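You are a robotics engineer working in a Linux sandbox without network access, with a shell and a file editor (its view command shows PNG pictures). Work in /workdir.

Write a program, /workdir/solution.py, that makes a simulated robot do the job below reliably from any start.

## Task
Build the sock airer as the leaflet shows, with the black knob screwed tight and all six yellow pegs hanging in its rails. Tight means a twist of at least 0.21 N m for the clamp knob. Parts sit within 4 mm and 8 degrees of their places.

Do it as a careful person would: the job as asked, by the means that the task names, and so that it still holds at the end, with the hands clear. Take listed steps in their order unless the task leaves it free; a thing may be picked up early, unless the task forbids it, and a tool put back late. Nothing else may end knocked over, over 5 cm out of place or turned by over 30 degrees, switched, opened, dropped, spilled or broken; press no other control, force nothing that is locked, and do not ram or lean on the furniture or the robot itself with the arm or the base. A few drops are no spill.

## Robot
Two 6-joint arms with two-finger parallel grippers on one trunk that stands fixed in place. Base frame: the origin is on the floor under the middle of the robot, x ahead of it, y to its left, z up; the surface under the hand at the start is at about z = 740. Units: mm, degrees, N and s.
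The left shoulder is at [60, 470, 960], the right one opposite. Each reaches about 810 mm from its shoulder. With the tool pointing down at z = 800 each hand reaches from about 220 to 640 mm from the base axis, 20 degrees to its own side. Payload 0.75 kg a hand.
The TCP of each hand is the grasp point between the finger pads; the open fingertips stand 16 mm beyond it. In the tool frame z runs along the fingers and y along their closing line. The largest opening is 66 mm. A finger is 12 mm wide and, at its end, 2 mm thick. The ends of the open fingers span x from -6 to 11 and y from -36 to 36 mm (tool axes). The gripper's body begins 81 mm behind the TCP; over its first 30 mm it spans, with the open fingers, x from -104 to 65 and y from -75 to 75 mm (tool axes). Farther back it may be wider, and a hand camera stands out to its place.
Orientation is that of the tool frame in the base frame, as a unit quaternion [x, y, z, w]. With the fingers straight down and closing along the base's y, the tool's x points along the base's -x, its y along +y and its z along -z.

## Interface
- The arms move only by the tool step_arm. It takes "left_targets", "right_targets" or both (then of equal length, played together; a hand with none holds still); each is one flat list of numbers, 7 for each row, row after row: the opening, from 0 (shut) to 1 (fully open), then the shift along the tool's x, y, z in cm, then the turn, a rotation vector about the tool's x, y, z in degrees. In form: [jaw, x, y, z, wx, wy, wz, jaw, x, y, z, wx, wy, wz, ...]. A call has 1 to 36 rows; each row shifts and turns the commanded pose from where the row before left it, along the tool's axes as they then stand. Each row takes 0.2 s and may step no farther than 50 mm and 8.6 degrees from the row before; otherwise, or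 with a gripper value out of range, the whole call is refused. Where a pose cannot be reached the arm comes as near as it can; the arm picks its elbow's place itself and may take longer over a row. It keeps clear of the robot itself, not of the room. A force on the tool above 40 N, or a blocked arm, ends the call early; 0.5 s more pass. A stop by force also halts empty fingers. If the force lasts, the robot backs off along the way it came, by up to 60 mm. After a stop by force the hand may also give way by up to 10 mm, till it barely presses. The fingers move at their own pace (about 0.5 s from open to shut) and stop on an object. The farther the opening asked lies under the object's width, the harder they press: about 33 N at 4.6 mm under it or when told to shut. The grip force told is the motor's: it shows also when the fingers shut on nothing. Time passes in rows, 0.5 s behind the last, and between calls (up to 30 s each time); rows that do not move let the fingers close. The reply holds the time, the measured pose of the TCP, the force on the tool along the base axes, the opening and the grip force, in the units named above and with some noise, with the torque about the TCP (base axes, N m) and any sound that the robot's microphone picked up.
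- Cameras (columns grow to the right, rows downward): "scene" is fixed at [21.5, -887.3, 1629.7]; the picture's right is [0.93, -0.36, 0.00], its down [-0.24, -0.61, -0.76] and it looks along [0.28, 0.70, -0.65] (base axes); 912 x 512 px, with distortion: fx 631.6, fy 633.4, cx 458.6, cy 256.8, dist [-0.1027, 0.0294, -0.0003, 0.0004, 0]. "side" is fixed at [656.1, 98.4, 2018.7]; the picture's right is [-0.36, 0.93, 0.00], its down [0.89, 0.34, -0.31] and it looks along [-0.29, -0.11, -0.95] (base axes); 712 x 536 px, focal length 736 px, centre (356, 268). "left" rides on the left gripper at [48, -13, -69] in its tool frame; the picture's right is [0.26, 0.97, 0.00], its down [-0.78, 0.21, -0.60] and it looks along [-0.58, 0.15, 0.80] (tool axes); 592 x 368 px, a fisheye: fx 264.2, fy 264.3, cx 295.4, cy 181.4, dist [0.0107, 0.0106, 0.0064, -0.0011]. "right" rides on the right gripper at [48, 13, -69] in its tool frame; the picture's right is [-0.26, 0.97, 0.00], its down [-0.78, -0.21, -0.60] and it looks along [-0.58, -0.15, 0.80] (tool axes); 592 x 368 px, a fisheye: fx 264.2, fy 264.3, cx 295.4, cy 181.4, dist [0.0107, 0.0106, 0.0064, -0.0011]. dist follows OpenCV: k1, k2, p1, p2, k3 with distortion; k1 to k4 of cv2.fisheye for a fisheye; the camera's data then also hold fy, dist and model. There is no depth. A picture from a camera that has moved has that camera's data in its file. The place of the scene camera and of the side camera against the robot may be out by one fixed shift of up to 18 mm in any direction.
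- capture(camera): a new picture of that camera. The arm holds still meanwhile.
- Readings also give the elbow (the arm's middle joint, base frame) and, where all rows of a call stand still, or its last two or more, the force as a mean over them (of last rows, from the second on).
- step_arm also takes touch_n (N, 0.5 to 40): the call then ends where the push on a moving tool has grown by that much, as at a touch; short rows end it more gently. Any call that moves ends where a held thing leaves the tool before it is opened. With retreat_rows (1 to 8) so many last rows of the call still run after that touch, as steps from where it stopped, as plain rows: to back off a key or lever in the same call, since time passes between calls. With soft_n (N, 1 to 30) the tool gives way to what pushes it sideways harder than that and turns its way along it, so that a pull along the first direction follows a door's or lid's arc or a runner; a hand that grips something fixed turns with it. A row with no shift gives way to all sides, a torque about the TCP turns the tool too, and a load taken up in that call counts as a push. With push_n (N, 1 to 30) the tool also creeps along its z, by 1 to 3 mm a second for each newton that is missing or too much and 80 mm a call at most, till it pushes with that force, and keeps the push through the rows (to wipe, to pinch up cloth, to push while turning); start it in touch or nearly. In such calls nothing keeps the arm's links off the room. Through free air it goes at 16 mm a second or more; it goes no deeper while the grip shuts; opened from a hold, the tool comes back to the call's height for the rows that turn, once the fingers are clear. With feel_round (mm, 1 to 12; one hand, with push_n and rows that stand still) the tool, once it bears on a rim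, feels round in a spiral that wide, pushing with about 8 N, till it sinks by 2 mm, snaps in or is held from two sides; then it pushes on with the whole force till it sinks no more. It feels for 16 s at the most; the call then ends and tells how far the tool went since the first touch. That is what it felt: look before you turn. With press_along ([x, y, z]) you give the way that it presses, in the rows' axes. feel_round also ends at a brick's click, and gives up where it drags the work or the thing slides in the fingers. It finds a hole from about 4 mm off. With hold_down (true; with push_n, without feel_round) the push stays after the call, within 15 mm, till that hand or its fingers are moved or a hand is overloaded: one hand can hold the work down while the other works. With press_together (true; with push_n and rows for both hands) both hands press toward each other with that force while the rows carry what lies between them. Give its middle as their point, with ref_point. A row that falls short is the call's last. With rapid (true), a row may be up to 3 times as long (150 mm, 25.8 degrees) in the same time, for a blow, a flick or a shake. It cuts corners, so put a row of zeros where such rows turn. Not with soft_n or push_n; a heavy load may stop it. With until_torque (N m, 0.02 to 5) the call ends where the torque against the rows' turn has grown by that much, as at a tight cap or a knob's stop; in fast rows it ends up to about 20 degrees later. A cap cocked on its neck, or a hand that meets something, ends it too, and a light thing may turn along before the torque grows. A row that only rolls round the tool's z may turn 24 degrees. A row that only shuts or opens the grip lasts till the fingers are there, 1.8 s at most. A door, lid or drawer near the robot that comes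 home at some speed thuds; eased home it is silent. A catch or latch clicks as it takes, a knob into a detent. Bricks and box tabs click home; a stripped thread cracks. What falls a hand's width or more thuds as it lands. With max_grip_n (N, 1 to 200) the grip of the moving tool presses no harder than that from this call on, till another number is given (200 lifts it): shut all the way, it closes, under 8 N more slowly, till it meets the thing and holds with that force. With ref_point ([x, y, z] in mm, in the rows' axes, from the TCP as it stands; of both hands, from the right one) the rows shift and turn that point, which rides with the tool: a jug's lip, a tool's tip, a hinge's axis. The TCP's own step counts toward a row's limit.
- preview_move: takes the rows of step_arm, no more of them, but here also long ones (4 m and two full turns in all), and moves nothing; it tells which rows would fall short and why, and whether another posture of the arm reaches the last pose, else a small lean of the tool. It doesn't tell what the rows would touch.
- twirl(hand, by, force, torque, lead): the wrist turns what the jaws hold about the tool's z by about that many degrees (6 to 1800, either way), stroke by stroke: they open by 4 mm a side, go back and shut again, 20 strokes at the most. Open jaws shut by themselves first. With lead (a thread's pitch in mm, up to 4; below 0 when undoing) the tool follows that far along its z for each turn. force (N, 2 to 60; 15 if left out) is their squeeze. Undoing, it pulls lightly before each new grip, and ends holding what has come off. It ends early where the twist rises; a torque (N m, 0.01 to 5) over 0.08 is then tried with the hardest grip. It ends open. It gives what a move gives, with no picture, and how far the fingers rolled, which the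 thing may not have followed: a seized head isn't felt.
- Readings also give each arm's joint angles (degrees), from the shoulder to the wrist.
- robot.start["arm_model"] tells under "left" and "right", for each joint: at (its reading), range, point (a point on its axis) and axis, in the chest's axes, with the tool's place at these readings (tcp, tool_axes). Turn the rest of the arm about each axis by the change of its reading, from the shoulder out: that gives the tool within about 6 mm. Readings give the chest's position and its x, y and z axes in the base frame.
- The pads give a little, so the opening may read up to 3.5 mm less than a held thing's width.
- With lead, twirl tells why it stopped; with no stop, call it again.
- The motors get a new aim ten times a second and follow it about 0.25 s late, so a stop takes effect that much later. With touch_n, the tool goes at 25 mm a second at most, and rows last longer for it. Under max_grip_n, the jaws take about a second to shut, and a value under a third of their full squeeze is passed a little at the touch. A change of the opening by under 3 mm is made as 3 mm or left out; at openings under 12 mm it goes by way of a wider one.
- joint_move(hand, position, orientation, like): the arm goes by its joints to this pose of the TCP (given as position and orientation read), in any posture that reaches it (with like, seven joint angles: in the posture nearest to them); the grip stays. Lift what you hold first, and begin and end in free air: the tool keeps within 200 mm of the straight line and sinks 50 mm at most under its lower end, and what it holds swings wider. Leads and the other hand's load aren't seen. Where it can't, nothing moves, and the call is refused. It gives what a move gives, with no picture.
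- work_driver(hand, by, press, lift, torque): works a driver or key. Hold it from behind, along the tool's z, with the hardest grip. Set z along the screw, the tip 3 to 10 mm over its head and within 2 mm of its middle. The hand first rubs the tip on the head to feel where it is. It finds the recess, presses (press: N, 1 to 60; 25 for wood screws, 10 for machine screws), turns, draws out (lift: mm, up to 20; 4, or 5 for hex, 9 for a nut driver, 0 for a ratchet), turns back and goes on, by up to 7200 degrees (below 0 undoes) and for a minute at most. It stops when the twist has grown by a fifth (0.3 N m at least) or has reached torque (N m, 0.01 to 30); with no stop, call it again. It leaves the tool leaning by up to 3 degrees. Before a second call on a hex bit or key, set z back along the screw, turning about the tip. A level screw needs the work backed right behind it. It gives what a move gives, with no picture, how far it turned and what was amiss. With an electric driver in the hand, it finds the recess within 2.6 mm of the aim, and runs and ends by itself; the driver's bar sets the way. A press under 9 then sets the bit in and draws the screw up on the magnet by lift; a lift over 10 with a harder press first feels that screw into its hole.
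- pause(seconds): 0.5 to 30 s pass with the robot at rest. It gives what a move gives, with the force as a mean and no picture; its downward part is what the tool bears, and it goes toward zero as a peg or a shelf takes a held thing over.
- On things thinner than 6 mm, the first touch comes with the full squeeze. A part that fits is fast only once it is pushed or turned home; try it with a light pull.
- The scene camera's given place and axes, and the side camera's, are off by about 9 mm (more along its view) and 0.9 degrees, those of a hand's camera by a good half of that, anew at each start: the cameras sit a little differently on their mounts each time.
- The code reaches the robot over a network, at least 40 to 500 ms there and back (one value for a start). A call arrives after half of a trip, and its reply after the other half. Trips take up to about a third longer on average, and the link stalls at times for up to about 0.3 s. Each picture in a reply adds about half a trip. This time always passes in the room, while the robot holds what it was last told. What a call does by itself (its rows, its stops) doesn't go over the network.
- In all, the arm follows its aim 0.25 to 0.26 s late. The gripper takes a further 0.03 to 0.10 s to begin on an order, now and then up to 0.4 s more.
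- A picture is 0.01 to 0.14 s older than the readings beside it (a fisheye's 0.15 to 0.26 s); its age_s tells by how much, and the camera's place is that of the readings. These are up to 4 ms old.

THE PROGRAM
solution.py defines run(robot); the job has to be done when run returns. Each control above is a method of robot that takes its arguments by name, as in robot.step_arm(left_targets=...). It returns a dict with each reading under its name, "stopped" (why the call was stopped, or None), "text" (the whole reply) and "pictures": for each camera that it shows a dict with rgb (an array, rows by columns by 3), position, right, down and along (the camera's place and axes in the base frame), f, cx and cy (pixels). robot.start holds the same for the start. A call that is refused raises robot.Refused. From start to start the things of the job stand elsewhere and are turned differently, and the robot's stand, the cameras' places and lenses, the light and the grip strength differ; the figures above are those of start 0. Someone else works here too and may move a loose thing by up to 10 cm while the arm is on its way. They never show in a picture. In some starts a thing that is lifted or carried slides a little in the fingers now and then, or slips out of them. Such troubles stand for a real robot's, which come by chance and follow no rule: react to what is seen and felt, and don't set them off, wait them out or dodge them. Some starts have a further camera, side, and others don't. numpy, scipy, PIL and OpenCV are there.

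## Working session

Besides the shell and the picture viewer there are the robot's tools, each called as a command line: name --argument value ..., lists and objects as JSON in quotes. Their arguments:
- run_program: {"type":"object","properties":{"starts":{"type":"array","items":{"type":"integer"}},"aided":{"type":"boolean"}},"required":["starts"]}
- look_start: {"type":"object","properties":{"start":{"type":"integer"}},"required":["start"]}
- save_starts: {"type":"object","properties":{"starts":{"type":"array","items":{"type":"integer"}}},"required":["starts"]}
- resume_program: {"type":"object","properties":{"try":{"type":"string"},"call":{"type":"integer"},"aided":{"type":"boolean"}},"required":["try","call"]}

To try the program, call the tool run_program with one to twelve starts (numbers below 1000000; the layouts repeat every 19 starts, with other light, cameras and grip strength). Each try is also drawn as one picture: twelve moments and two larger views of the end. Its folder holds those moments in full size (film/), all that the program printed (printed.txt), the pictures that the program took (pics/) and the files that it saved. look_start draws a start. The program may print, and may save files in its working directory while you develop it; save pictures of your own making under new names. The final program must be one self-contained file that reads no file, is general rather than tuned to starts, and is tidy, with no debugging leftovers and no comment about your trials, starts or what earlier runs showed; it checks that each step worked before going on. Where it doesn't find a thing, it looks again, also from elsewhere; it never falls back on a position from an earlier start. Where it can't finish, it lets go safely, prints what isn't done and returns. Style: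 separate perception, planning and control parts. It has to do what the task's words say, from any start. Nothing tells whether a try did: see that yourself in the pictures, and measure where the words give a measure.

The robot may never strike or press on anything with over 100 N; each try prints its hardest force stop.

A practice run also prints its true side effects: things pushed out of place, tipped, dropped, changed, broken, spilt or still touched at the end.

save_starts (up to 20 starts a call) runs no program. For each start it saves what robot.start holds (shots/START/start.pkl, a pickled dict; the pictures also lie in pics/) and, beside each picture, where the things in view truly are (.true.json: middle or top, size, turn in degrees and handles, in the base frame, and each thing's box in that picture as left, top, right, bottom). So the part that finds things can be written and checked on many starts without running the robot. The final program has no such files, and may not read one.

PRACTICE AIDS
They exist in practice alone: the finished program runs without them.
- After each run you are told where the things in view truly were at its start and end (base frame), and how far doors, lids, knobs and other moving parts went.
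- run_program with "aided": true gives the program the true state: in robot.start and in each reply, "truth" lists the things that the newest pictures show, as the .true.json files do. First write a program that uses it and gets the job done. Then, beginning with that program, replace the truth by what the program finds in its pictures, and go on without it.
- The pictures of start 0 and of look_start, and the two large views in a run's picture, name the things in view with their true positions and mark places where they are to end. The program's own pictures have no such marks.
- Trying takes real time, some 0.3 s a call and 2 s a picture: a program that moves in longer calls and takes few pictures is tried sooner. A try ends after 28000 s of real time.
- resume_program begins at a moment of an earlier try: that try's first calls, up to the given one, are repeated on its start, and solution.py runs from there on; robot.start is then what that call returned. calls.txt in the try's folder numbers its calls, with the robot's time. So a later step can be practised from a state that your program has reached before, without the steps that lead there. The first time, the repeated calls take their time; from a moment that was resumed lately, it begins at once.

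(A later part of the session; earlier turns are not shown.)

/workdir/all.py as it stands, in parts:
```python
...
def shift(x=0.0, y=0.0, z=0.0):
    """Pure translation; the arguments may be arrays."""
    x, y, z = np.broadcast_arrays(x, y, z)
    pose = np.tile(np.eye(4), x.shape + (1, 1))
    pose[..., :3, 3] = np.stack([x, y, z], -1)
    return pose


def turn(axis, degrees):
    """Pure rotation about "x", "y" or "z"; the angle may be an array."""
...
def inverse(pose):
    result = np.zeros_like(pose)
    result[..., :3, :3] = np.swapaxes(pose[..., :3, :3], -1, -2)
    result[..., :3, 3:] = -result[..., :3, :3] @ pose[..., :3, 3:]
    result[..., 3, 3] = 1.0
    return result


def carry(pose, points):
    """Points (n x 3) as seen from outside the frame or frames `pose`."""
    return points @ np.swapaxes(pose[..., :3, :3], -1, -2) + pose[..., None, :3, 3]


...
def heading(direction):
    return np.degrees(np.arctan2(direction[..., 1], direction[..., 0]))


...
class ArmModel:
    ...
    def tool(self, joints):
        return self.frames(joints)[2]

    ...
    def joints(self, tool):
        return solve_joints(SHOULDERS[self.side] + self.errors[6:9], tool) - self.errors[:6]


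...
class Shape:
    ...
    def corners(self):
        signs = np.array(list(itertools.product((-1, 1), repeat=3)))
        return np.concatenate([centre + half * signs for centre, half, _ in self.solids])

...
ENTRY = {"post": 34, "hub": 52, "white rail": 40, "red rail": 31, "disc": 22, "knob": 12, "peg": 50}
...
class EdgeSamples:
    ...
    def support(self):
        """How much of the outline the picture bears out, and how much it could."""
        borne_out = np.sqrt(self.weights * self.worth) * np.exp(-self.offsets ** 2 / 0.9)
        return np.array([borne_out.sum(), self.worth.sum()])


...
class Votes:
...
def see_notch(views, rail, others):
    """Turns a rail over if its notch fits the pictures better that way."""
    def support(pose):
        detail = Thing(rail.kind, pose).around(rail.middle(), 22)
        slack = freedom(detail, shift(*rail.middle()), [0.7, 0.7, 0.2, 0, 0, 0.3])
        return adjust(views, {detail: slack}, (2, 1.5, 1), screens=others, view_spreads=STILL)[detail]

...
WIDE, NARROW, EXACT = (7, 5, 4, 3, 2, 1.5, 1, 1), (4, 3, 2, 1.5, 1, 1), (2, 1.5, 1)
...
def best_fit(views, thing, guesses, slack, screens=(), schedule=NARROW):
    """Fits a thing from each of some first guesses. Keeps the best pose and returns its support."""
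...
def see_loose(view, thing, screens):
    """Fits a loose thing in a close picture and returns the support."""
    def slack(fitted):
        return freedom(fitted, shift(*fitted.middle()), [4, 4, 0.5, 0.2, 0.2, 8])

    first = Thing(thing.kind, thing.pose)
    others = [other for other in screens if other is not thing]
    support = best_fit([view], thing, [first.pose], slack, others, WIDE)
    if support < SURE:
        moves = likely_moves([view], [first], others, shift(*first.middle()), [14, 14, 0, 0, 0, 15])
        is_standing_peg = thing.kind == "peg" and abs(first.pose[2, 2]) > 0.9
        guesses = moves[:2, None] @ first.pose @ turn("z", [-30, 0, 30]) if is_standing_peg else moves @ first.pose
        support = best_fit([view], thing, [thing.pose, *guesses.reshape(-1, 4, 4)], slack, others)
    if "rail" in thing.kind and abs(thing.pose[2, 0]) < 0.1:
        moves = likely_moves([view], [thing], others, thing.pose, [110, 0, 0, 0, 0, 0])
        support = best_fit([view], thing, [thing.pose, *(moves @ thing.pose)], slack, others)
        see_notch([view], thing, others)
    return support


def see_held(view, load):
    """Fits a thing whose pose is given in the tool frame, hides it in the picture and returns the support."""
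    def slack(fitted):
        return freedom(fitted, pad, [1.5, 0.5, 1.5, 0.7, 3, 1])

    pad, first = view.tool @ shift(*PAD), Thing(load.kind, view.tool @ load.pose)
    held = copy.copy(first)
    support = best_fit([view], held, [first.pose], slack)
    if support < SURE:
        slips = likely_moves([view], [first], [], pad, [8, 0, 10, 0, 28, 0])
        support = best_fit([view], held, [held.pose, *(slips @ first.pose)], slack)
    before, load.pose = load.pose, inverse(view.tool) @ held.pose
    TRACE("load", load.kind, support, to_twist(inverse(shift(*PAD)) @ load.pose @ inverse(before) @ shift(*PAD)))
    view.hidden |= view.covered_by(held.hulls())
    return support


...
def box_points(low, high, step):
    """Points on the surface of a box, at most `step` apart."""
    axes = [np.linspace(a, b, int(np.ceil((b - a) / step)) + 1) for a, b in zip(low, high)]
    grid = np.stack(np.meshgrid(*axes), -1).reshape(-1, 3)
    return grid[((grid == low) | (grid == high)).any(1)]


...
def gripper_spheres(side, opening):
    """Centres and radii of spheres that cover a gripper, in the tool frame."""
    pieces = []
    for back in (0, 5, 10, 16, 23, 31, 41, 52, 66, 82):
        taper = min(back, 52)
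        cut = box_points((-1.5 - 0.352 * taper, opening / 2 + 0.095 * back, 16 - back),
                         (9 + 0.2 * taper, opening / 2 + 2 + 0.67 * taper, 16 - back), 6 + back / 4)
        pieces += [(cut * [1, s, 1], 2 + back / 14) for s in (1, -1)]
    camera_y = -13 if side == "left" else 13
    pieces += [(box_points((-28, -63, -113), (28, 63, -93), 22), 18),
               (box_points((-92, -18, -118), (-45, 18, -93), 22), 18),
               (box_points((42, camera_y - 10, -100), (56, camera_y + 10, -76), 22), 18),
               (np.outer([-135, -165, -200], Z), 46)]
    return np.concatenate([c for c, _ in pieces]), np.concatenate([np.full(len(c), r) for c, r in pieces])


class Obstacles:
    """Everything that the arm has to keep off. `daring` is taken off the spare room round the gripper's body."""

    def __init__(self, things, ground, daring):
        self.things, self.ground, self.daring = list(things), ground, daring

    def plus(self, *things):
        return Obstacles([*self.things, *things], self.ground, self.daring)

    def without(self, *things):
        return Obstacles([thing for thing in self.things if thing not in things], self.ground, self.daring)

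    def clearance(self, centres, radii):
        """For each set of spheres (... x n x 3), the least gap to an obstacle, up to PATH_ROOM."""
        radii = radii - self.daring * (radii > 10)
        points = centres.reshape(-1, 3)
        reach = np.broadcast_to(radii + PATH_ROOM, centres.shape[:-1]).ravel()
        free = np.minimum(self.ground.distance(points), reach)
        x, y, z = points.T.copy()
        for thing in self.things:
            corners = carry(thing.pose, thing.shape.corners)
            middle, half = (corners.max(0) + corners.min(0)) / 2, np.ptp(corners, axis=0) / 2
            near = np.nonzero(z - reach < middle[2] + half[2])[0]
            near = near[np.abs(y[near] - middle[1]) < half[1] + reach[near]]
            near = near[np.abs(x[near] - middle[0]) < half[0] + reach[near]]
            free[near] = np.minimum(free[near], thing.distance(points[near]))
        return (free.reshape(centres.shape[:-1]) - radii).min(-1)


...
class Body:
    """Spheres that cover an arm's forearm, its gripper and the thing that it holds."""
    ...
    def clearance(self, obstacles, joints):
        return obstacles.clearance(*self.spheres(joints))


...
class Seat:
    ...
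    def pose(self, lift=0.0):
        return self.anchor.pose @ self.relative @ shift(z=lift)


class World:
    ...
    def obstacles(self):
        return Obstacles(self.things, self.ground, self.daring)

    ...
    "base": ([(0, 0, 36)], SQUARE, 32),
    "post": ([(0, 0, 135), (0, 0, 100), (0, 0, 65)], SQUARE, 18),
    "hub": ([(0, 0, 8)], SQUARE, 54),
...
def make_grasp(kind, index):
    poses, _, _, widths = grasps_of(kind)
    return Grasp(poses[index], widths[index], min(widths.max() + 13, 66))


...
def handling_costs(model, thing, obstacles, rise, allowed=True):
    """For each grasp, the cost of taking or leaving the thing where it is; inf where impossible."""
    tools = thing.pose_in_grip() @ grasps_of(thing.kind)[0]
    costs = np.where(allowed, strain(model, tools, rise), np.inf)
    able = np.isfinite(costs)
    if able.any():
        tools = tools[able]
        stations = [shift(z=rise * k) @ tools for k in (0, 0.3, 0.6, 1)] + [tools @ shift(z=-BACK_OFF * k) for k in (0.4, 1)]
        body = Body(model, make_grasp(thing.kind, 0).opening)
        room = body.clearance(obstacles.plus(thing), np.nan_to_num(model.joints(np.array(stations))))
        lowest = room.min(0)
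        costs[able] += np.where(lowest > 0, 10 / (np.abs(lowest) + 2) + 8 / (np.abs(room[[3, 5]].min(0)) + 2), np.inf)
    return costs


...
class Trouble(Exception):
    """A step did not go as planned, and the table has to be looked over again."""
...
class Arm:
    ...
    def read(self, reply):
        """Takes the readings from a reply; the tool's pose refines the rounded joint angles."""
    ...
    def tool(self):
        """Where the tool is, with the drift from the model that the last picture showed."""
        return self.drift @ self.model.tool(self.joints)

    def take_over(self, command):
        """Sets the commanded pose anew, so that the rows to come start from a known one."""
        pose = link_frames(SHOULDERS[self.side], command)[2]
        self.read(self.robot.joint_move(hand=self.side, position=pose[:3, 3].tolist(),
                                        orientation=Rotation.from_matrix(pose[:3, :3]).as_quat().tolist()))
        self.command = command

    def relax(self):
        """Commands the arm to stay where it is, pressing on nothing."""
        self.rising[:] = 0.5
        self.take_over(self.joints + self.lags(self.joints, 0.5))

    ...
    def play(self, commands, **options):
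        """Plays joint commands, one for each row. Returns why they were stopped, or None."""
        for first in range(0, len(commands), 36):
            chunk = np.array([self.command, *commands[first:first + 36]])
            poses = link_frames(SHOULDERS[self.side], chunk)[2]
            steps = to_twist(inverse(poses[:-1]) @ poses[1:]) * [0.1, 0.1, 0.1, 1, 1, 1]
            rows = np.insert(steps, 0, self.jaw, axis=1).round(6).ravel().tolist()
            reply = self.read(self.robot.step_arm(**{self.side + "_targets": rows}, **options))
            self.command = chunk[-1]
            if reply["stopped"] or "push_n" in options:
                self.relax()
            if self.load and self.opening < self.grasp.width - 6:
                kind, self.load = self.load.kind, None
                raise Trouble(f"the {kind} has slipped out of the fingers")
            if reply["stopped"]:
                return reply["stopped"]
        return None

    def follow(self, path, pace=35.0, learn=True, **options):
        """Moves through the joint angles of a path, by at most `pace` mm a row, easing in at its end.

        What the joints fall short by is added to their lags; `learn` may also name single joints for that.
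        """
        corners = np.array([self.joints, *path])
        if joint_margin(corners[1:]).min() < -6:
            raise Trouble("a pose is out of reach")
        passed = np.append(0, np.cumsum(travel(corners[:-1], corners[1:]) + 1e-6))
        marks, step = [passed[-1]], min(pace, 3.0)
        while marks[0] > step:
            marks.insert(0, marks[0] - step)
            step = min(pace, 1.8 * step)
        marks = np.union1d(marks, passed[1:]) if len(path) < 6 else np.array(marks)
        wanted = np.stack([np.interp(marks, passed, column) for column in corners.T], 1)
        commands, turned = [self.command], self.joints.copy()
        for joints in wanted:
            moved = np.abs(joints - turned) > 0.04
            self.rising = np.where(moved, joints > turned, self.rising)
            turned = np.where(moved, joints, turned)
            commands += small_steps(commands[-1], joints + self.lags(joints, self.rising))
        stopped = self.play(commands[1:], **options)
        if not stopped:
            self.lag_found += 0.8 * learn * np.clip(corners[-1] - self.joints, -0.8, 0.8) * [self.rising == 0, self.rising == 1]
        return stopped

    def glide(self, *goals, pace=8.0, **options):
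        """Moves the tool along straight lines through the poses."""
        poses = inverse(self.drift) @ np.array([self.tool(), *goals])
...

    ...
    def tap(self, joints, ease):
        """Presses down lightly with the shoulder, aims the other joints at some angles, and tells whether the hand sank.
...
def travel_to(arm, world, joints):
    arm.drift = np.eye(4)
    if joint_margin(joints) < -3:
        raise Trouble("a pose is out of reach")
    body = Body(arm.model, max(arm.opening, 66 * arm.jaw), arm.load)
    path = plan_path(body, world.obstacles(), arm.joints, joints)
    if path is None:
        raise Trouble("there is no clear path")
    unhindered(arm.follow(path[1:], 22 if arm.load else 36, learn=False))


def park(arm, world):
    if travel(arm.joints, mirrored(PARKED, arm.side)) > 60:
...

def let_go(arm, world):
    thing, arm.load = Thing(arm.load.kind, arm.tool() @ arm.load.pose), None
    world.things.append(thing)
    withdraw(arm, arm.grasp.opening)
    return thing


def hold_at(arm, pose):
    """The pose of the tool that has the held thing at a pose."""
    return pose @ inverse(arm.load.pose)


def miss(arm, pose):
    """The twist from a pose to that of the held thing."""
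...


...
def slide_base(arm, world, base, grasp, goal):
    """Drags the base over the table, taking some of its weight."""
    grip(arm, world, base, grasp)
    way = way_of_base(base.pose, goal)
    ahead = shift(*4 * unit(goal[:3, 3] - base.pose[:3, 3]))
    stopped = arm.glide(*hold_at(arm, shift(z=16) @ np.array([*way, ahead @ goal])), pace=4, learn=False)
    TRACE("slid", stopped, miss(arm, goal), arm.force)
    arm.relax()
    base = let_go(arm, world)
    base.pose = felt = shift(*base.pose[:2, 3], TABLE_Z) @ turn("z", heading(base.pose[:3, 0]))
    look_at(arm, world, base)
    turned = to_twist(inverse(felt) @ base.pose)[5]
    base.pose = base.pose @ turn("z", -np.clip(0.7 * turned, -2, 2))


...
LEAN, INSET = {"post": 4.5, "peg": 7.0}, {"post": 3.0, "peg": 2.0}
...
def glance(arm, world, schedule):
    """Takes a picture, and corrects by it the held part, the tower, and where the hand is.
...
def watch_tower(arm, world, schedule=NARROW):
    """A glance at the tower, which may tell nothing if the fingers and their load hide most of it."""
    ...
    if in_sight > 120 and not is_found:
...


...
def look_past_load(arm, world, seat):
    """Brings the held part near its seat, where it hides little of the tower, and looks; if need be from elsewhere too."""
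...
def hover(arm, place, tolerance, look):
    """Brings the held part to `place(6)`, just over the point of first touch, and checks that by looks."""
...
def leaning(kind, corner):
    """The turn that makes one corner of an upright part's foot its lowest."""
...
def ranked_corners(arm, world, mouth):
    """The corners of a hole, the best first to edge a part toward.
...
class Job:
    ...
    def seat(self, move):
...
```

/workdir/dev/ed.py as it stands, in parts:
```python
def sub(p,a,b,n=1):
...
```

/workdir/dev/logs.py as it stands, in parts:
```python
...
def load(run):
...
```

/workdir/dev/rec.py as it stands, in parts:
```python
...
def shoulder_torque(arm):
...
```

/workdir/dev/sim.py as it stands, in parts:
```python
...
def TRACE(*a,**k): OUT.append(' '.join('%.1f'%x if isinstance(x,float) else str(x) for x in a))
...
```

```bash
cd /workdir; cat src/c_vision.py; sed -n 1,174p src/a_geometry.py | grep -n "def \|^[A-Z_, ]* = \|class " 
```

```text
# ======================================================================================
# Perception: pictures, and fitting the things' edges to them
# ======================================================================================

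class View:
    """One picture of a hand camera, with the joint readings and the opening at that moment."""

    def __init__(self, picture, model, joints, opening):
        self.image = picture["rgb"].astype(np.float32)
        self.focal = np.array([picture["f"], picture["fy"]])
        self.centre = np.array([picture["cx"], picture["cy"]])
        self.lens = np.array(picture["dist"])
        self.model, self.joints, self.opening = model, joints, opening
        self.place()
        self.mask_fingers()

    def place(self, correction=(0, 0, 0, 0, 0, 0)):
        """Puts the camera where the arm's model has it, apart from a small correction."""
        self.camera = self.model.camera(self.joints) @ from_twist(np.array(correction, float))
        self.tool = self.camera @ inverse(self.model.mount())

    def mask_fingers(self):
        """Marks the pixels that show the fingers or lie outside the lens's circle."""
        rim = np.ones(self.image.shape[:2], np.uint8)
        cv2.circle(rim, tuple(int(c) for c in self.centre), 287, 0, -1)
        rim[:4] = rim[-4:] = rim[:, :4] = rim[:, -4:] = 1
        self.hidden = (rim > 0) | self.covered_by(carry(self.tool, hull) for hull in finger_hulls(self.opening))

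    def covered_by(self, hulls):
        """The pixels in or next to the outlines of convex sets of points."""
        mask = np.zeros(self.image.shape[:2], np.uint8)
        steps = np.linspace(0, 1, 8, endpoint=False)[:, None]
        for hull in hulls:
            points = carry(inverse(self.camera), hull)
            if points[:, 2].max() > 2:
                points[:, 2] = np.maximum(points[:, 2], 2)
                flat = (points[:, :2] / points[:, 2:]).astype(np.float32)
                corners = unit(points[cv2.convexHull(flat, returnPoints=False)[:, 0]])
                border = corners[:, None] * (1 - steps) + np.roll(corners, -1, 0)[:, None] * steps
                cv2.fillPoly(mask, [np.round(self.pixels(border.reshape(-1, 3))).astype(np.int32)], 1)
        return cv2.dilate(mask, np.ones((7, 7), np.uint8)) > 0

    def _stretch(self, angle):
        k, square = self.lens.astype(angle.dtype), angle * angle
        return 1 + square * (k[0] + square * (k[1] + square * (k[2] + square * k[3])))

    def pixels(self, points):
        """Pixels of points given in the camera's frame."""
        radius = np.hypot(points[..., 0], points[..., 1]) + 1e-6
        angle = np.arctan2(radius, points[..., 2])
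        return points[..., :2] * (angle * self._stretch(angle) / radius)[..., None] * self.focal + self.centre

    def project(self, points):
        return self.pixels(carry(inverse(self.camera), points))

    def rays(self, pixels):
        """Directions, in the camera's frame, that belong to pixels."""
        flat = (pixels - self.centre) / self.focal
        angle = radius = length(flat) + 1e-9
        for _ in range(6):
            angle = radius / self._stretch(angle)
        return np.concatenate([flat * (np.sin(angle) / radius)[..., None], np.cos(angle)[..., None]], -1)

    def cells(self, pixels):
        """Row and column indices of pixels; those outside fall on the hidden border."""
        height, width = self.hidden.shape
        cells = np.clip(pixels + 0.5, 0, [width - 1, height - 1]).astype(int)
        return cells[..., 1], cells[..., 0]

    def contrast_across(self, pixels, normals, reach):
        """Colour contrast along short lines across an edge: offsets, and one row for each line."""
        offsets = np.arange(-reach - 1, reach + 1.01, 0.5)
        lines = pixels[:, None] + normals[:, None] * offsets[:, None]
        colours = 0
        for side in (-1, 0, 1):
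            at = (lines + side * normals[:, None, ::-1] * [1, -1]).astype(np.float32)
            colours += cv2.remap(self.image, at, None, cv2.INTER_CUBIC, borderMode=cv2.BORDER_REPLICATE) / 3
        change = length(colours[:, 4:] - colours[:, :-4])
        return offsets[2:-2], change / (colours[:, 2:-2].mean(-1) + 40) * 160

    def edge_maps(self):
        """For each of eight directions, how clear an edge across it lies near each pixel."""
        logs = np.log(cv2.GaussianBlur(self.image, (0, 0), 1.0) + 40)
        slopes = np.stack([cv2.Sobel(logs, cv2.CV_32F, *order, scale=2) for order in ((1, 0), (0, 1))], -1)
        across = [length(slopes @ way) for way in turn("z", np.arange(8) * 22.5)[:, :2, 0].astype(np.float32)]
        maps = (cv2.dilate(np.clip(across[k] - 2 * across[k - 4], 0, 1), np.ones((3, 3))) for k in range(8))
        return np.where(self.hidden, 0.2, [cv2.GaussianBlur(edges, (0, 0), 1.2) for edges in maps])


def blocked(eye, points, thing, margin):
    """Which of the points the thing, grown by `margin`, hides from `eye`."""
    eye, points = carry(inverse(thing.pose), eye[None])[0], carry(inverse(thing.pose), points)
    way = points - eye + 1e-9
    hit = np.zeros(len(points), bool)
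    for centre, half, is_round in thing.shape.solids:
        ends = (centre - eye + np.array([[[-1]], [[1]]]) * (half + margin)) / way
        enter, leave = ends.min(0).max(1), ends.max(0).min(1)
        if is_round:
            a, b = (way[:, :2] ** 2).sum(1), way[:, :2] @ (eye - centre)[:2]
            root = np.sqrt(np.maximum(b * b - a * (length((eye - centre)[:2]) ** 2 - (half[0] + margin) ** 2), 0))
            enter, leave = np.maximum(enter, (-b - root) / a), np.minimum(leave, (-b + root) / a)
        hit |= (enter < leave) & (enter < 1) & (leave > 0)
    return hit


class EdgeSamples:
    """Points on model edges as one view should show them, and where it does show edges."""

    def __init__(self, view, frame, points, directions, spacing):
        self.view, self.points = view, points
        local = carry(frame, points)
        self.pixels = view.pixels(local)
        tangents = (view.pixels(carry(frame, points + 0.1 * directions)) - self.pixels) / 0.1
        self.normals = unit(tangents)[:, ::-1] * [-1, 1]
        self.worth = np.minimum(length(tangents) * spacing / 3, 1)
        self.weights = self.worth

    @classmethod
    def of(cls, view, thing, others):
        """The edges of the thing that neither it, the fingers nor the other things hide."""
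        eye = view.camera[:3, 3]
        own_eye = carry(inverse(thing.pose), eye[None])[0]
        edges, hollow = thing.shape.outline_from(own_eye)
        sight = own_eye - edges[:, 0]
        facing = (unit(sight)[:, None] * edges[:, 2:]).sum(-1)
        thin = (facing.min(1) > 0) & (facing.min(1) < length(sight) / 900)
        keep = np.where(hollow, facing[:, 0] > 0.15, (facing.max(1) > 0.05) & ~thin)
        edges = edges[keep]
        world = carry(thing.pose, edges[:, 0])
        keep = ~view.hidden[view.cells(view.project(world))] & ~blocked(eye, world, thing, -0.6)
        for other in others:
            if other is not thing and keep.any() and may_overlap(eye, thing, other):
                keep &= ~blocked(eye, world + unit(eye - world) * 3, other, 0.8)
        return cls(view, inverse(view.camera) @ thing.pose, edges[keep, 0], edges[keep, 1], thing.shape.step)

    def match(self, spread, share=0.0):
        """Takes for each sample the best edge within some `spread` pixels that has a share of the top contrast."""
        offsets, contrast = self.view.contrast_across(self.pixels, self.normals, max(3, round(2.5 * spread)))
        inner = contrast[:, 1:-1]
        peaks = (inner >= contrast[:, :-2]) & (inner > contrast[:, 2:]) & (inner > np.maximum(9, share * inner.max(1, keepdims=True)))
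        merit = peaks * np.sqrt(inner) * np.exp(-offsets[1:-1] ** 2 / (2 * spread ** 2))
        best, rows = merit.argmax(1) + 1, np.arange(len(merit))
        a, b, c = (contrast[rows, best + k] for k in (-1, 0, 1))
        self.offsets = offsets[best] + 0.25 * (a - c) / np.minimum(a - 2 * b + c, -1e-6)
        self.found = self.pixels + self.normals * self.offsets[:, None]
        self.weights = self.worth * (merit.max(1) > 0) * np.minimum(b / 35, 1)
        return self

    def linearise(self, frame):
        """Misfits in pixels, and their slopes for a twist of the points in their own frame."""
        local = carry(frame, self.points)
        pixels = self.view.pixels(local)
        moved = self.view.pixels(local + 0.01 * frame[:3, :3].T[:, None])
        slopes = ((moved - pixels) * self.normals).sum(-1).T / 0.01
        return pixels, np.hstack([slopes, np.radians(np.cross(self.points, slopes))])

    def equations(self, frame, spread):
        """Robust normal equations for a twist of the points in their own frame."""
        pixels, slopes = self.linearise(frame)
        misfit = ((pixels - self.found) * self.normals).sum(1)
        weighted = slopes * (self.weights / (1 + (2 * misfit / spread) ** 2) / spread ** 2)[:, None]
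        return weighted.T @ slopes, weighted.T @ misfit

    def support(self):
        """How much of the outline the picture bears out, and how much it could."""
        borne_out = np.sqrt(self.weights * self.worth) * np.exp(-self.offsets ** 2 / 0.9)
        return np.array([borne_out.sum(), self.worth.sum()])


def may_overlap(eye, a, b):
    """Whether two things can overlap in a picture taken from `eye`."""
    sights = [thing.middle() - eye for thing in (a, b)]
    sizes = [min(1, thing.shape.radius / length(sight)) for thing, sight in zip((a, b), sights)]
    return angle_between(*sights) < np.degrees(np.arcsin(sizes).sum())


def likely_moves(views, things, screens, frame, bounds):
    """A few unlike moves of the things together, each a bounded twist in `frame`, that lay their edges on the pictures' edges."""
    moves = frame @ from_twist(np.random.default_rng(0).uniform(-1, 1, (7000, 6)) * bounds) @ inverse(frame)
    scores = np.zeros(len(moves))
    for view in views:
        maps, seen_moves = view.edge_maps(), (inverse(view.camera) @ moves).astype(np.float32)
        for thing in things:
            samples = EdgeSamples.of(view, thing, [*things, *screens])
            some = slice(None, None, len(samples.points) // 110 + 1)
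            cells = view.cells(view.pixels(carry(seen_moves, carry(thing.pose, samples.points[some]).astype(np.float32))))
            directions = np.round(heading(samples.normals[some]) / 22.5).astype(int) % 8
            scores += maps[(directions, *cells)] @ samples.worth[some] * some.step
    corners, chosen = carry(moves, np.concatenate([carry(thing.pose, thing.shape.corners[::5]) for thing in things])), []
    for _ in range(4):
        chosen.append(scores.argmax())
        scores[length(corners - corners[chosen[-1]]).max(1) < 4] = -1
    return moves[chosen]


def freedom(thing, frame, spreads):
    """The thing's own twists that stand for one standard deviation along each axis of `frame`."""
    return adjoint(inverse(thing.pose) @ frame) * np.asarray(spreads, float)


def lying_freedom(thing, mm, degrees):
    """Freedom of a thing that rests on the table."""
    return freedom(thing, shift(*thing.middle()), [mm, mm, 0, 0, 0, degrees])


ARM_SPREADS = np.array([1.5, 1.5, 1.5, 3, 3, 3, 8, 8, 10, 3, 3, 6, 0.4, 0.4, 0.4])
VIEW_SPREADS = np.array([0.6, 0.6, 0.6, 0.12, 0.12, 0.12])
STILL = np.zeros(6)


def error_slopes(pose_now, model):
    """Twists of `pose_now()` for one standard deviation of each of the arm's errors."""
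    errors, before, slopes = model.errors, inverse(pose_now()), []
    for nudge in 0.01 * np.diag(ARM_SPREADS):
        model.errors = errors + nudge
        slopes.append(before @ pose_now())
    model.errors = errors
    return to_twist(np.array(slopes)).T / 0.01


def adjust(views, loose, schedule, joined=None, screens=(), view_spreads=VIEW_SPREADS, calibrate=False):
    """Moves things, and the cameras a little, till the things' edges lie on those in the pictures.

    `loose` maps things to their own freedom, `joined` some of them to one that they share, and
    `screens` only hide. `schedule` gives the search widths in pixels. With `calibrate` the arms' errors
    are fitted too, helped by the fingers' outline. Returns the support for each thing.
    """
    models = list(dict.fromkeys(view.model for view in views)) if calibrate else []
    joined, columns, size = joined or {}, {}, 0
    for item in [*views, *loose, *models, "shared"]:
        width = 15 if item in models else 6
        columns[item], size = np.arange(size, size + width), size + width
    x = np.zeros(size)
    for model in models:
        x[columns[model]] = model.errors / ARM_SPREADS
    first_poses = {thing: thing.pose for thing in loose}
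    things = list(loose)

    def settle():
        for model in models:
            model.errors = x[columns[model]] * ARM_SPREADS
        for view in views if view_spreads.any() else ():
            view.place(x[columns[view]] * view_spreads)
        for thing, twists in loose.items():
            together = from_twist(joined[thing] @ x[columns["shared"]]) if thing in joined else np.eye(4)
            thing.pose = first_poses[thing] @ together @ from_twist(twists @ x[columns[thing]])

    def add(samples, frame, spread, *blocks):
        matrix, vector = samples.equations(frame, spread)
        index = np.concatenate([columns[item] for item, _ in blocks])
        slopes = np.hstack([slope for _, slope in blocks])
        normal[np.ix_(index, index)] += slopes.T @ matrix @ slopes
        gradient[index] += slopes.T @ vector

    settle()
    for spread in schedule:
        seen = {(view, thing): EdgeSamples.of(view, thing, [*things, *screens]) for view in views for thing in things}
        seen = {key: samples.match(spread) for key, samples in seen.items() if len(samples.points) > 3}
        fingers, arm_slopes = {}, {}
        for view in views if calibrate else ():
            view.mask_fingers()
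            mount = view.model.mount()
            outline = finger_outline(view.opening, mount[:3, 3])
            fingers[view] = EdgeSamples(view, inverse(mount), *outline, 2.0).match(2 * spread - 1, share=0.7)
            arm_slopes[view] = error_slopes(lambda v=view: v.model.camera(v.joints), view.model)
        for _ in range(2):
            normal, gradient = np.eye(size), x.copy()
            for (view, thing), samples in seen.items():
                frame = inverse(view.camera) @ thing.pose
                from_camera = -adjoint(inverse(frame))
                blocks = [(view, from_camera * view_spreads), (thing, loose[thing])]
                blocks += [("shared", joined[thing])] if thing in joined else []
                blocks += [(view.model, from_camera @ arm_slopes[view])] if calibrate else []
                add(samples, frame, spread, *blocks)
            for view, samples in fingers.items():
                mount = view.model.mount()
                add(samples, inverse(mount), 2 * spread - 1, (view.model, -adjoint(mount) @ np.diag(ARM_SPREADS)[9:]))
            x -= np.linalg.solve(normal, gradient)
            settle()
    support = {thing: np.array([0.0, 3.0]) for thing in things}
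    for (_, thing), samples in seen.items():
        support[thing] += samples.support()
    return {thing: found / possible for thing, (found, possible) in support.items()}
22:X, Y, Z = np.eye(3)
23:TABLE_Z = 740.0
24:SIDES = ("left", "right")
27:def shift(x=0.0, y=0.0, z=0.0):
35:def turn(axis, degrees):
46:def pose_of(rotation, position):
52:def inverse(pose):
60:def carry(pose, points):
65:def from_twist(twist):
70:def to_twist(pose):
75:def adjoint(pose):
82:def length(vectors):
86:def unit(vectors):
90:def heading(direction):
94:def angle_between(a, b):
98:def gap(a, b):
104:POINTING_DOWN = turn("y", 180)
105:SHOULDERS = {"left": np.array([60.0, 470.0, 960.0]), "right": np.array([60.0, -470.0, 960.0])}
106:MIRROR = np.array([-1, 1, 1, -1, 1, -1])
107:UPPER_ARM = (59.55, 300.0)
108:FOREARM = 300.0
109:WRIST_TO_TCP = 199.7
110:JOINT_LOW = np.array([-150.0, -70.0, 24.0, -120.0, 18.0, -168.0])
111:JOINT_HIGH = np.array([150.0, 66.0, 150.0, 120.0, 110.0, 168.0])
114:def link_frames(shoulder, joints):
123:def solve_joints(shoulder, tool):
141:def joint_margin(joints):
147:class ArmModel:
154:    def __init__(self, side):
161:    def frames(self, joints):
164:    def tool(self, joints):
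167:    def mount(self):
170:    def camera(self, joints):
173:    def joints(self, tool):
```

```bash
cd /workdir; cat dev/build.py; cat dev/ed.py; for r in runs/034_*; do echo $r $(grep -B2 "direct knob" $r/trace.txt | grep checkpoint | awk '{print $5}' | tr '\n' ' ') $(grep "RESULT knob" $r/trace.txt | tail -1 | cut -c1-110); done; python dev/tr.py 034_start30 0 9999 "hover|sunk|RESULT knob" 130 400 | grep -A30 -m1 -B3 "RESULT knob" | cut -c1-130
```

```text
"""build.py dev [run call] [extra.py] | final"""
import sys,glob,re
src=''.join(open(f).read() for f in sorted(glob.glob('/workdir/src/*.py')))
if sys.argv[1]=='final':
    src=''.join(l for l in src.splitlines(True) if not re.match(r'\s*(TRACE|CHECK)\(',l))
    open('/workdir/solution.py','w').write(src)
else:
    a=sys.argv[2:];extra=open(a.pop()).read() if a and a[-1].endswith('.py') else ''
    cp=repr(f'/workdir/runs/{a[0]}/cp{a[1]}.pkl') if a else None
    open('/workdir/solution.py','w').write(src+open('/workdir/dev/rec.py').read()+f'''
def main(job):
    job.build(); job.leave()
    print("Not done: " + ", ".join(job.undone()) if job.undone() else "The airer is built.")
{extra}
def run(robot):
    import resource
    r = Recorder(robot, {a[1] if a else 0})
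    try: main(RESTORE({cp}) if {cp} else Job(r))
    except Exception: print(_tb.format_exc()[-700:]); TRACE(_tb.format_exc())
    finally: r.save(); print("cpu", round(_tm.process_time()), "MB", resource.getrusage(0).ru_maxrss >> 10, "calls", r.calls, "t", r.time)
''')
def sub(p,a,b,n=1):
    p='/workdir/src/'+p.removesuffix('.py')+'.py' if '/' not in p else p
    s=open(p).read();assert s.count(a)>=1,(p,a);open(p,'w').write(s.replace(a,b) if n==0 else s.replace(a,b,n))
def cut(p,start,end,new):
    p='/workdir/src/'+p.removesuffix('.py')+'.py' if '/' not in p else p
    s=open(p).read();a=s.index(start);b=s.index(end,a+1) if end else len(s);open(p,'w').write(s[:a]+new+s[b:])
runs/034_start29
runs/034_start30 274 317 719.0 95 RESULT knob 6 3 True right [ 68. 34. 59. -12. 68. -157.]
runs/034_start36 237 255 570.0 81 RESULT knob 6 0 True right [60. 19. 83. -3. 62. -3.]
runs/034_start37 229 244 531.2 84 RESULT knob 6 0 True right [60. 21. 79. -3. 70. -3.]
runs/034_start40 270 301 655.9 95 RESULT knob 6 1 True left [-57. 18. 83. -3. 61. 0.]
runs/034_start42 228 255 550.4 91 RESULT knob 6 1 True right [ 58. 19. 82. -1. 69. -20.]
runs/034_start43 262 326 711.4 100 RESULT knob 6 5 True left [-60. 22. 76. 3. 69. -0.]
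runs/034_start48 339 355 868.1 101 RESULT knob 6 0 True right [51. 21. 78. -1. 69. 7.]
runs/034_start49
290 hover [0.69 2.09 -5.88 1.28 0.19 0.26]
291 hover [0.15 -0.1 -0.73 0.06 0.15 -0.02]
293 sunk [-0.89 -1.2 -1.44 -1.1 -0.13 -0.4 ] [3.1 11.6 13.9]
293 RESULT knob 6 0 False right [68. 32. 62. -14. 63. -155.]
297 hover [-0.98 -3.6 2.41 -8.08 1.88 0.02]
299 hover [2.62 8.25 0.21 23.99 -6.39 -0.3 ]
301 hover [-0.13 0.77 1.05 0.09 -0.07 -0.17]
303 sunk [-0.47 1.73 -0.54 -1.98 0.47 -0.17] [-0.5 2. 7.2]
303 RESULT knob 6 1 False right [70. 23. 84. -31. 37. -139.]
307 hover [-0.72 0.1 2.34 -0.99 0.34 0.03]
309 sunk [-1.6 -1.53 0.79 -4.28 0.85 -0.03] [0.6 4.3 10. ]
309 RESULT knob 6 2 False right [70. 24. 82. -29. 39. -142.]
313 hover [-1.37 -5.36 2.36 -14.83 4.34 0.29]
315 hover [0.49 -0.57 1.19 -0.86 -0.46 0.18]
317 sunk [0.32 0.02 -6.57 -1.36 -0.28 0.05] [1. 4.3 7.2]
317 RESULT knob 6 3 True right [68. 34. 59. -12. 68. -157.]
382 hover [4.35 -1.91 2.01 0.53 -3.2 -0.62]
384 hover [0.58 0.23 0.91 0.46 -0.29 0.3 ]
407 hover [-0.97 -0.25 3.4 0.57 -0.1 0.01]
432 hover [-0.24 -2.03 -1.08 -0.39 0.57 0.15]
434 hover [-0.88 -0.35 0.03 -0.02 0.83 0.48]
494 hover [-0.64 1.06 -1.05 -0.05 -0.12 0.09]
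517 hover [-0.67 -1.83 -1.34 -0.42 -0.06 0.65]
519 hover [0.18 0.26 0.39 0.18 0.48 0.4 ]
531 hover [0.96 -0.46 -0.48 -0.47 -0.43 -0.06]
```

```bash
cd /workdir; cat > /tmp/e1.py <<'EOF'
exec(open('/workdir/dev/ed.py').read())
# 1 round things keep their spin
sub('d_watching','''        see_notch([view], thing, others)
    return support
''','''        see_notch([view], thing, others)
    if thing.kind in ("disc", "knob"):
        thing.pose = thing.pose @ turn("z", heading((inverse(thing.pose) @ first.pose)[:3, 0]))
    return support
''')
# 2 finer fingers, shut fingers
sub('e_planning','''        taper = min(back, 52)
        cut = box_points((-1.5 - 0.352 * taper, opening / 2 + 0.095 * back, 16 - back),
                         (9 + 0.2 * taper, opening / 2 + 2 + 0.67 * taper, 16 - back), 6 + back / 4)
        pieces += [(cut * [1, s, 1], 2 + back / 14) for s in (1, -1)]
''','''        taper, outer = min(back, 52), 37 if back > 45 else 2 + 0.433 * back
        cut = box_points((-1.5 - 0.352 * taper, opening / 2 + 0.095 * back, 16 - back),
                         (9 + 0.2 * taper, opening / 2 + outer, 16 - back), 6 + back / 4)
        pieces += [(cut * [1, s, 1], min(2 + back / 7, 8)) for s in (1, -1)]
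''')
sub('e_planning','''`daring` is taken off the spare room round the gripper's body."""''','''`daring` is taken off the spare room round the gripper."""''')
sub('e_planning','radii = radii - self.daring * (radii > 10)','radii = radii - self.daring * np.minimum(radii / 10, 1)')
sub('f_grasps','''        body = Body(model, make_grasp(thing.kind, 0).opening)
        room = body.clearance(obstacles.plus(thing), np.nan_to_num(model.joints(np.array(stations))))
        lowest = room.min(0)
''','''        grasp = make_grasp(thing.kind, 0)
        room = Body(model, grasp.opening).clearance(obstacles.plus(thing), np.nan_to_num(model.joints(np.array(stations))))
        centres, radii = gripper_spheres(model.side, round(grasp.width))
        shut = obstacles.clearance(carry(tools, centres[radii < 10]), radii[radii < 10] + 1)
        lowest = np.minimum(room.min(0), shut)
''')
sub('f_grasps','[(0, 0, 135), (0, 0, 100), (0, 0, 65)]','[(0, 0, 125), (0, 0, 95), (0, 0, 65)]')
# 3 resync
sub('h_skills','''22 if arm.load else 36, learn=False))
''','''22 if arm.load else 36, learn=False))
    if np.abs(arm.joints - joints).max() > 1.5:  # The robot has shifted the commanded pose of its own accord.
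        arm.take_over(arm.command)
''')
sub('g_control','''            self.lag_found += 0.8 * learn * np.clip(corners[-1] - self.joints, -0.8, 0.8) * [self.rising == 0, self.rising == 1]
''','''            short = 0.8 * learn * np.clip(corners[-1] - self.joints, -0.8, 0.8)
            self.lag_found = np.clip(self.lag_found + short * [self.rising == 0, self.rising == 1], -1.1, 1.1)
''')
sub('h_skills','''def let_go(arm, world):
''','''def let_go(arm, world):
    arm.relax()
''')
sub('h_skills','''    arm.relax()
    base = let_go''','''    base = let_go''')
sub('h_skills','''        arm.relax()
        let_go(arm, world)''','''        let_go(arm, world)''')
sub('i_seating','''arm.force)
        arm.relax()
''','''arm.force)
''')
# 5 slid onto a thinner part
sub('g_control','''            if self.load and self.opening < self.grasp.width - 6:
                kind, self.load = self.load.kind, None
                raise Trouble(f"the {kind} has slipped out of the fingers")
            if reply["stopped"]:
                return reply["stopped"]
        return None
''','''            self.check_hold()
            if reply["stopped"]:
                return reply["stopped"]
        return None

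    def check_hold(self):
        """Tells by the opening whether the load is gone, or has slid till the fingers caught a thinner part of it."""
        if self.load and self.opening < 4:
            kind, self.load = self.load.kind, None
            raise Trouble(f"the {kind} has slipped out of the fingers")
        if self.load and self.opening < self.grasp.width - 5:
            self.grasp = self.grasp._replace(width=self.opening)
            raise Trouble(f"the {self.load.kind} has slid in the fingers")
''')
sub('d_watching','''def see_held(view, load):
    """Fits a thing whose pose is given in the tool frame, hides it in the picture and returns the support."""''','''def see_held(view, load, slide=0):
    """Fits a thing whose pose is given in the tool frame, hides it in the picture and returns the support.

    It may have slid by up to `slide` toward its foot.
    """''')
sub('d_watching','support = best_fit([view], held, [first.pose], slack)','support = best_fit([view], held, first.pose @ shift(z=-np.arange(0, slide + 1, 7.0)), slack)')
EOF
python /tmp/e1.py
cat > dev/exK.py <<'EOF'
def knob_leaning(arm, world, seat, attempt, lean=6.0, inset=1.8, step=0.7):
    kind = "knob"; LEAN[kind] = -lean
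    corner = ranked_corners(arm, world, seat.pose(ENTRY[kind]))[attempt % 2]
    hover(arm, lambda height: seat.pose(ENTRY[kind] + height) @ shift(*-inset * corner) @ leaning(kind, corner), 1.3, lambda: watch_tower(arm, world))
    mouth, aim = seat.pose(ENTRY[kind]), arm.joints
    swings, spin = arm.swings(arm.load.pose[:3, 3])
    first, steps, is_blocked = miss(arm, mouth)[2], [(-inset, 0)] + [(step * k - 1, 0) for k in range(8)], False
    side = np.cross(Z, corner)
    for _ in range(20):
        offset, steps = miss(arm, mouth)[:3], steps[is_blocked:]
        if offset[2] < -3.2 or offset @ corner > 6 or not steps:
            break
        way = mouth[:3, :3] @ ((inset + steps[0][0]) * corner + (offset[2] - first - 2) * Z)
        is_blocked = not arm.tap(aim + way @ swings + steps[0][1] * spin, is_blocked)
        o = miss(arm, mouth)[:3]
        TRACE("ktap", round(steps[0][0], 1), np.array([o @ corner / 1.414, o @ side / 1.414, o[2]]), is_blocked, shoulder_torque(arm))
    watch_tower(arm, world, WIDE)
    TRACE("kseen", miss(arm, seat.pose(ENTRY[kind])))
    m = miss(arm, seat.pose(ENTRY[kind]))
    arm.glide(hold_at(arm, seat.pose(ENTRY[kind]) @ shift(m[0], m[1], min(m[2], 0) - 3)), pace=4, learn=False)
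    watch_tower(arm, world, WIDE)
    TRACE("kup", miss(arm, seat.pose(ENTRY[kind])))
    return miss(arm, seat.pose(ENTRY[kind]))[2] < -2
def knob_feel(arm, world, seat, attempt):
    entry = ENTRY["knob"]
    hover(arm, lambda height: seat.pose(entry + height), 1.3, lambda: watch_tower(arm, world))
    along = (arm.tool()[:3, :3].T @ -Z).tolist()
    stopped = arm.play([arm.command] * 3, push_n=5, feel_round=3, press_along=along)
    TRACE("felt", stopped, miss(arm, seat.pose(entry)))
    watch_tower(arm, world, WIDE)
    TRACE("kup", miss(arm, seat.pose(entry)))
    return miss(arm, seat.pose(entry))[2] < -2
def insert(arm, world, seat):
    entry = ENTRY[seat.kind]
    look_past_load(arm, world, seat)
    for attempt, f in enumerate([knob_leaning] * 5 + [knob_feel] * 3):
        entered = f(arm, world, seat, attempt)
        TRACE("RESULT", f.__name__, attempt, entered, arm.side, arm.joints.round())
        arm.glide(shift(z=14 - miss(arm, seat.pose(entry))[2]) @ arm.tool(), learn=False)
        watch_tower(arm, world, WIDE)
    raise KeyError("done")
EOF
python dev/build.py dev 034_start43 262 dev/exK.py
```

```text
(no output)
```

resume_program --try "034_start43" --call 262

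```text
start 43: the program ran to its end; ended at 711 s after 49 calls; force stops 11, the hardest at 56 N; side effects: pa peg1 on the floor; picture: runs/035_start43/film.png
truly, at the start (base frame, mm): airer base middle [484.0, 69.0, 765.0], turned -86.0 degrees; airer post middle [497.0, -212.0, 847.0], turned -79.0 degrees; square hub middle [510.0, -87.0, 746.0], turned -51.0 degrees; white rail middle [402.0, 287.0, 749.0], turned 158.0 degrees; red rail middle [459.0, 186.0, 749.0], turned 1.0 degrees; sock peg middle [380.0, -307.0, 773.0], turned 68.0 degrees; sock peg middle [289.0, 66.0, 773.0], turned -58.0 degrees; sock peg middle [301.0, 7.0, 773.0], turned -23.0 degrees; sock peg middle [675.0, -187.0, 773.0], turned 0.0 degrees; sock peg middle [438.0, -120.0, 773.0], turned -117.0 degrees; sock peg middle [410.0, -41.0, 773.0], turned -25.0 degrees; round clamp disc middle [359.0, 106.0, 745.0], turned 98.0 degrees; clamp knob middle [355.0, 24.0, 751.0], turned 84.0 degrees; peg block middle [355.0, -145.0, 758.0], turned -90.0 degrees; post block middle [497.0, -212.0, 760.0], turned -79.0 degrees; roller cover middle [410.0, -365.0, 793.0], turned 90.0 degrees
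truly, at the end (base frame, mm): airer base middle [324.0, 43.0, 765.0], turned -119.0 degrees; airer post middle [430.0, 172.0, 789.0], turned 13.0 degrees; square hub middle [434.0, 224.0, 810.0], turned 146.0 degrees; white rail middle [434.0, 240.0, 818.0], turned 19.0 degrees; red rail middle [435.0, 240.0, 818.0], turned -38.0 degrees; sock peg middle [380.0, -307.0, 773.0], turned 68.0 degrees; sock peg middle [520.0, 1114.0, 8.0], turned 36.0 degrees; sock peg middle [422.0, 361.0, 773.0], turned 117.0 degrees; sock peg middle [675.0, -187.0, 773.0], turned 0.0 degrees; sock peg middle [438.0, -120.0, 773.0], turned -117.0 degrees; sock peg middle [502.0, 318.0, 748.0], turned 47.0 degrees; round clamp disc middle [435.0, 254.0, 823.0], turned 141.0 degrees; clamp knob middle [437.0, 271.0, 830.0], turned -36.0 degrees; spool middle [380.0, -460.0, 781.0], turned 90.0 degrees; roller cover middle [410.0, -365.0, 793.0], turned 90.0 degrees; roller handle middle [490.0, -450.0, 831.0], turned -90.0 degrees
Trouble: the airer is not where it was
Trouble: stopped in row 14 (left hand): the force on the tool passed its limit at 53 N (the readings are from after the stop); the commanded pose is now the measured one
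Trouble: stopped in row 4 (left hand): the force on the tool passed its limit at 56 N (the readings are from after the stop); the commanded pose is now the measured one
Trouble: stopped in row 4 (left hand): the force on the tool passed its limit at 48 N (the readings are from after the stop); the commanded pose is now the measured one
Trouble: stopped in row 5 (left hand): the force on the tool passed its limit at 48 N (the readings are from after the stop); the commanded pose is now the measured one
Trouble: stopped in row 5 (left hand): the force on the tool passed its limit at 40 N (the readings are from after the stop); the commanded pose is now the measured one
Trouble: stopped in row 5 (left hand): the force on the tool passed its limit at 40 N (the readings are from after the stop); the commanded pose is now the measured one
Trouble: stopped in row 5 (left hand): the force on the tool passed its limit at 40 N (the readings are from after the stop); the commanded pose is now the measured one
Trouble: stopped in row 5 (left hand): the force on the tool passed its limit at 40 N (the readings are from after the stop); the commanded pose is now the measured one
Trouble: stopped in row 5 (left hand): the force on the tool passed its limit at 40 N (the readings are from after the stop); the commanded pose is now the measured one
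Trouble: stopped in row 5 (left hand): the force on the tool passed its limit at 40 N (the readings are from after the stop); the commanded pose is now the measured one
Trouble: stopped in row 5 (left hand): the force on the tool passed its limit at 40 N (the readings are from after the stop); the commanded pose is now the measured one
Not done: knob, tightening, peg, peg, peg, peg, peg, peg
cpu 8 MB 171 calls 311 t 711.3
```

```bash
cd /workdir; python dev/tr.py 035_start43 0 9999 "." 190 34
```

```text
262 checkpoint 262
262 direct knob 6 [554.94 365.95] 5.69 left
265 look at knob 0.47 [0.06 0.73 -0.06 0.09 0.03 0. ] [v001]
269 gripped knob 29.70 31 [-1.71 -0.72 -1.98 0.02 -0.16 -0.03]
271 look past [0 0 0] 3.46
272 load knob 0.61 [1.02 0.17 -0.58 0.3 0.73 -0.1 ]
272 watch 1062.20 0.70 [0.21 0.14 0.57] [60.37 60.38 59.55 60.71 150.61] [v002]
274 load knob 0.69 [0.32 -0.1 -0.42 0.36 0.07 -0.1 ]
274 watch 988.00 0.67 [-0.16 0.25 0.23] [60.28 60.29 59.64 60.8 150.13] [v003]
274 hover [-0.47 -0.45 0.68 0.18 0.41 0.52]
275 ktap -1.80 [-2.24 -1.09 0.18] False -0.18
276 ktap -1.80 [-1.76 -0.85 0.24] True 1.81
277 ktap -1.00 [0.16 0.2 0.31] True 2.09
278 ktap -0.30 [0.34 0.34 -2.78] False 1.11
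279 ktap -0.30 [0.33 1.16 -3.4 ] True 2.55
280 load knob 0.66 [0.08 -0.03 -0.1 0.27 0.28 -0.08]
280 watch 946.00 0.63 [0.24 0.01 0.73] [60.5 60.51 60.38 60.54 150.39] [v004]
280 kseen [0.03 -1.21 -3.92 -4.71 5.76 0.19]
282 load knob 0.71 [0.27 0.18 -0.31 0.07 2.97 -0.02]
282 watch 920.74 0.68 [0.09 -0.24 0.58] [60.72 60.67 60.61 60.62 150.53] [v005]
282 kup [0.89 -0.52 -4.69 2.24 -0.59 -0.47]
282 RESULT knob_leaning 0 True left [-60. 25. 73. 4. 73. -1.]
284 load knob 0.75 [0.05 -0.02 -0.05 -0.02 -0.39 0.01]
284 watch 1029.23 0.26 [0.62 0.14 0.47] [60.72 60.67 60.61 60.62 150.53] [v006]
284 TROUBLE the airer is not where it was ['step', 'add_part', 'seat', 'insert', 'watch_tower']
284 checkpoint 284
286 says step_arm ['heard: thud', 'stopped in row 14 (left hand): the force on the tool passed its limit at 53 N (the readings are from after the stop); the commanded pose is now the measured on
287 says joint_move ['heard: thud, thud']
287 TROUBLE stopped in row 14 (left hand): the force on the tool passed its limit at 53 N (the readings are from after the stop); the commanded pose is now the measured one ['empty_hand', 'put_d
287 checkpoint 287
288 says step_arm ['stopped in row 4 (left hand): the force on the tool passed its limit at 56 N (the readings are from after the stop); the commanded pose is now the measured one']
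289 TROUBLE stopped in row 4 (left hand): the force on the tool passed its limit at 56 N (the readings are from after the stop); the commanded pose is now the measured one ['empty_hand', 'put_do
289 checkpoint 289
290 says step_arm ['stopped in row 4 (left hand): the force on the tool passed its limit at 48 N (the readings are from after the stop); the commanded pose is now the measured one']
... 23 more
```

View /workdir/runs/035_start43/film.png

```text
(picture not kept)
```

```bash
cd /workdir; cat > dev/exK.py <<'EOF'
def knob_leaning(arm, world, seat, attempt, bias, lean=6.0, inset=1.8, step=0.7):
    kind = "knob"; LEAN[kind] = -lean
    corner = ranked_corners(arm, world, seat.pose(ENTRY[kind]))[attempt % 2]
    side = np.cross(Z, corner)
    hover(arm, lambda height: seat.pose(ENTRY[kind] + height) @ shift(*(-inset * corner + bias * side / 1.414)) @ leaning(kind, corner), 1.3, lambda: watch_tower(arm, world))
    mouth, aim = seat.pose(ENTRY[kind]), arm.joints
    swings, spin = arm.swings(arm.load.pose[:3, 3])
    first, steps, is_blocked = miss(arm, mouth)[2], [(-inset, 0)] + [(step * k - 1, 0) for k in range(8)], False
    for _ in range(20):
        offset, steps = miss(arm, mouth)[:3], steps[is_blocked:]
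        if offset[2] < -2.2 or offset @ corner > 7 or not steps:
            break
        way = mouth[:3, :3] @ ((inset + steps[0][0]) * corner + (offset[2] - first - 2) * Z)
        is_blocked = not arm.tap(aim + way @ swings + steps[0][1] * spin, is_blocked)
        o = miss(arm, mouth)[:3]
        TRACE("ktap", round(steps[0][0], 1), np.array([o @ corner / 1.414, o @ side / 1.414, o[2]]), is_blocked, shoulder_torque(arm))
    return miss(arm, seat.pose(ENTRY[kind]))[2] < -2
def insert(arm, world, seat):
    entry = ENTRY[seat.kind]
    look_past_load(arm, world, seat)
    for attempt, bias in enumerate([1.5, 1.5, -1.5, -1.5, 2.5, -2.5, 0, 0]):
        entered = knob_leaning(arm, world, seat, attempt, bias)
        TRACE("RESULT", bias, attempt, entered, arm.side, arm.joints.round())
        low = arm.tool()
        arm.glide(shift(z=12 - miss(arm, seat.pose(entry))[2]) @ arm.tool(), learn=False)
        if not glance(arm, world, WIDE)[2]:
            TRACE("CAUGHT"); arm.glide(low, pace=4, learn=False); glance(arm, world, WIDE); break
    raise KeyError("done")
EOF
python dev/build.py dev 034_start43 262 dev/exK.py
```

```text
(no output)
```

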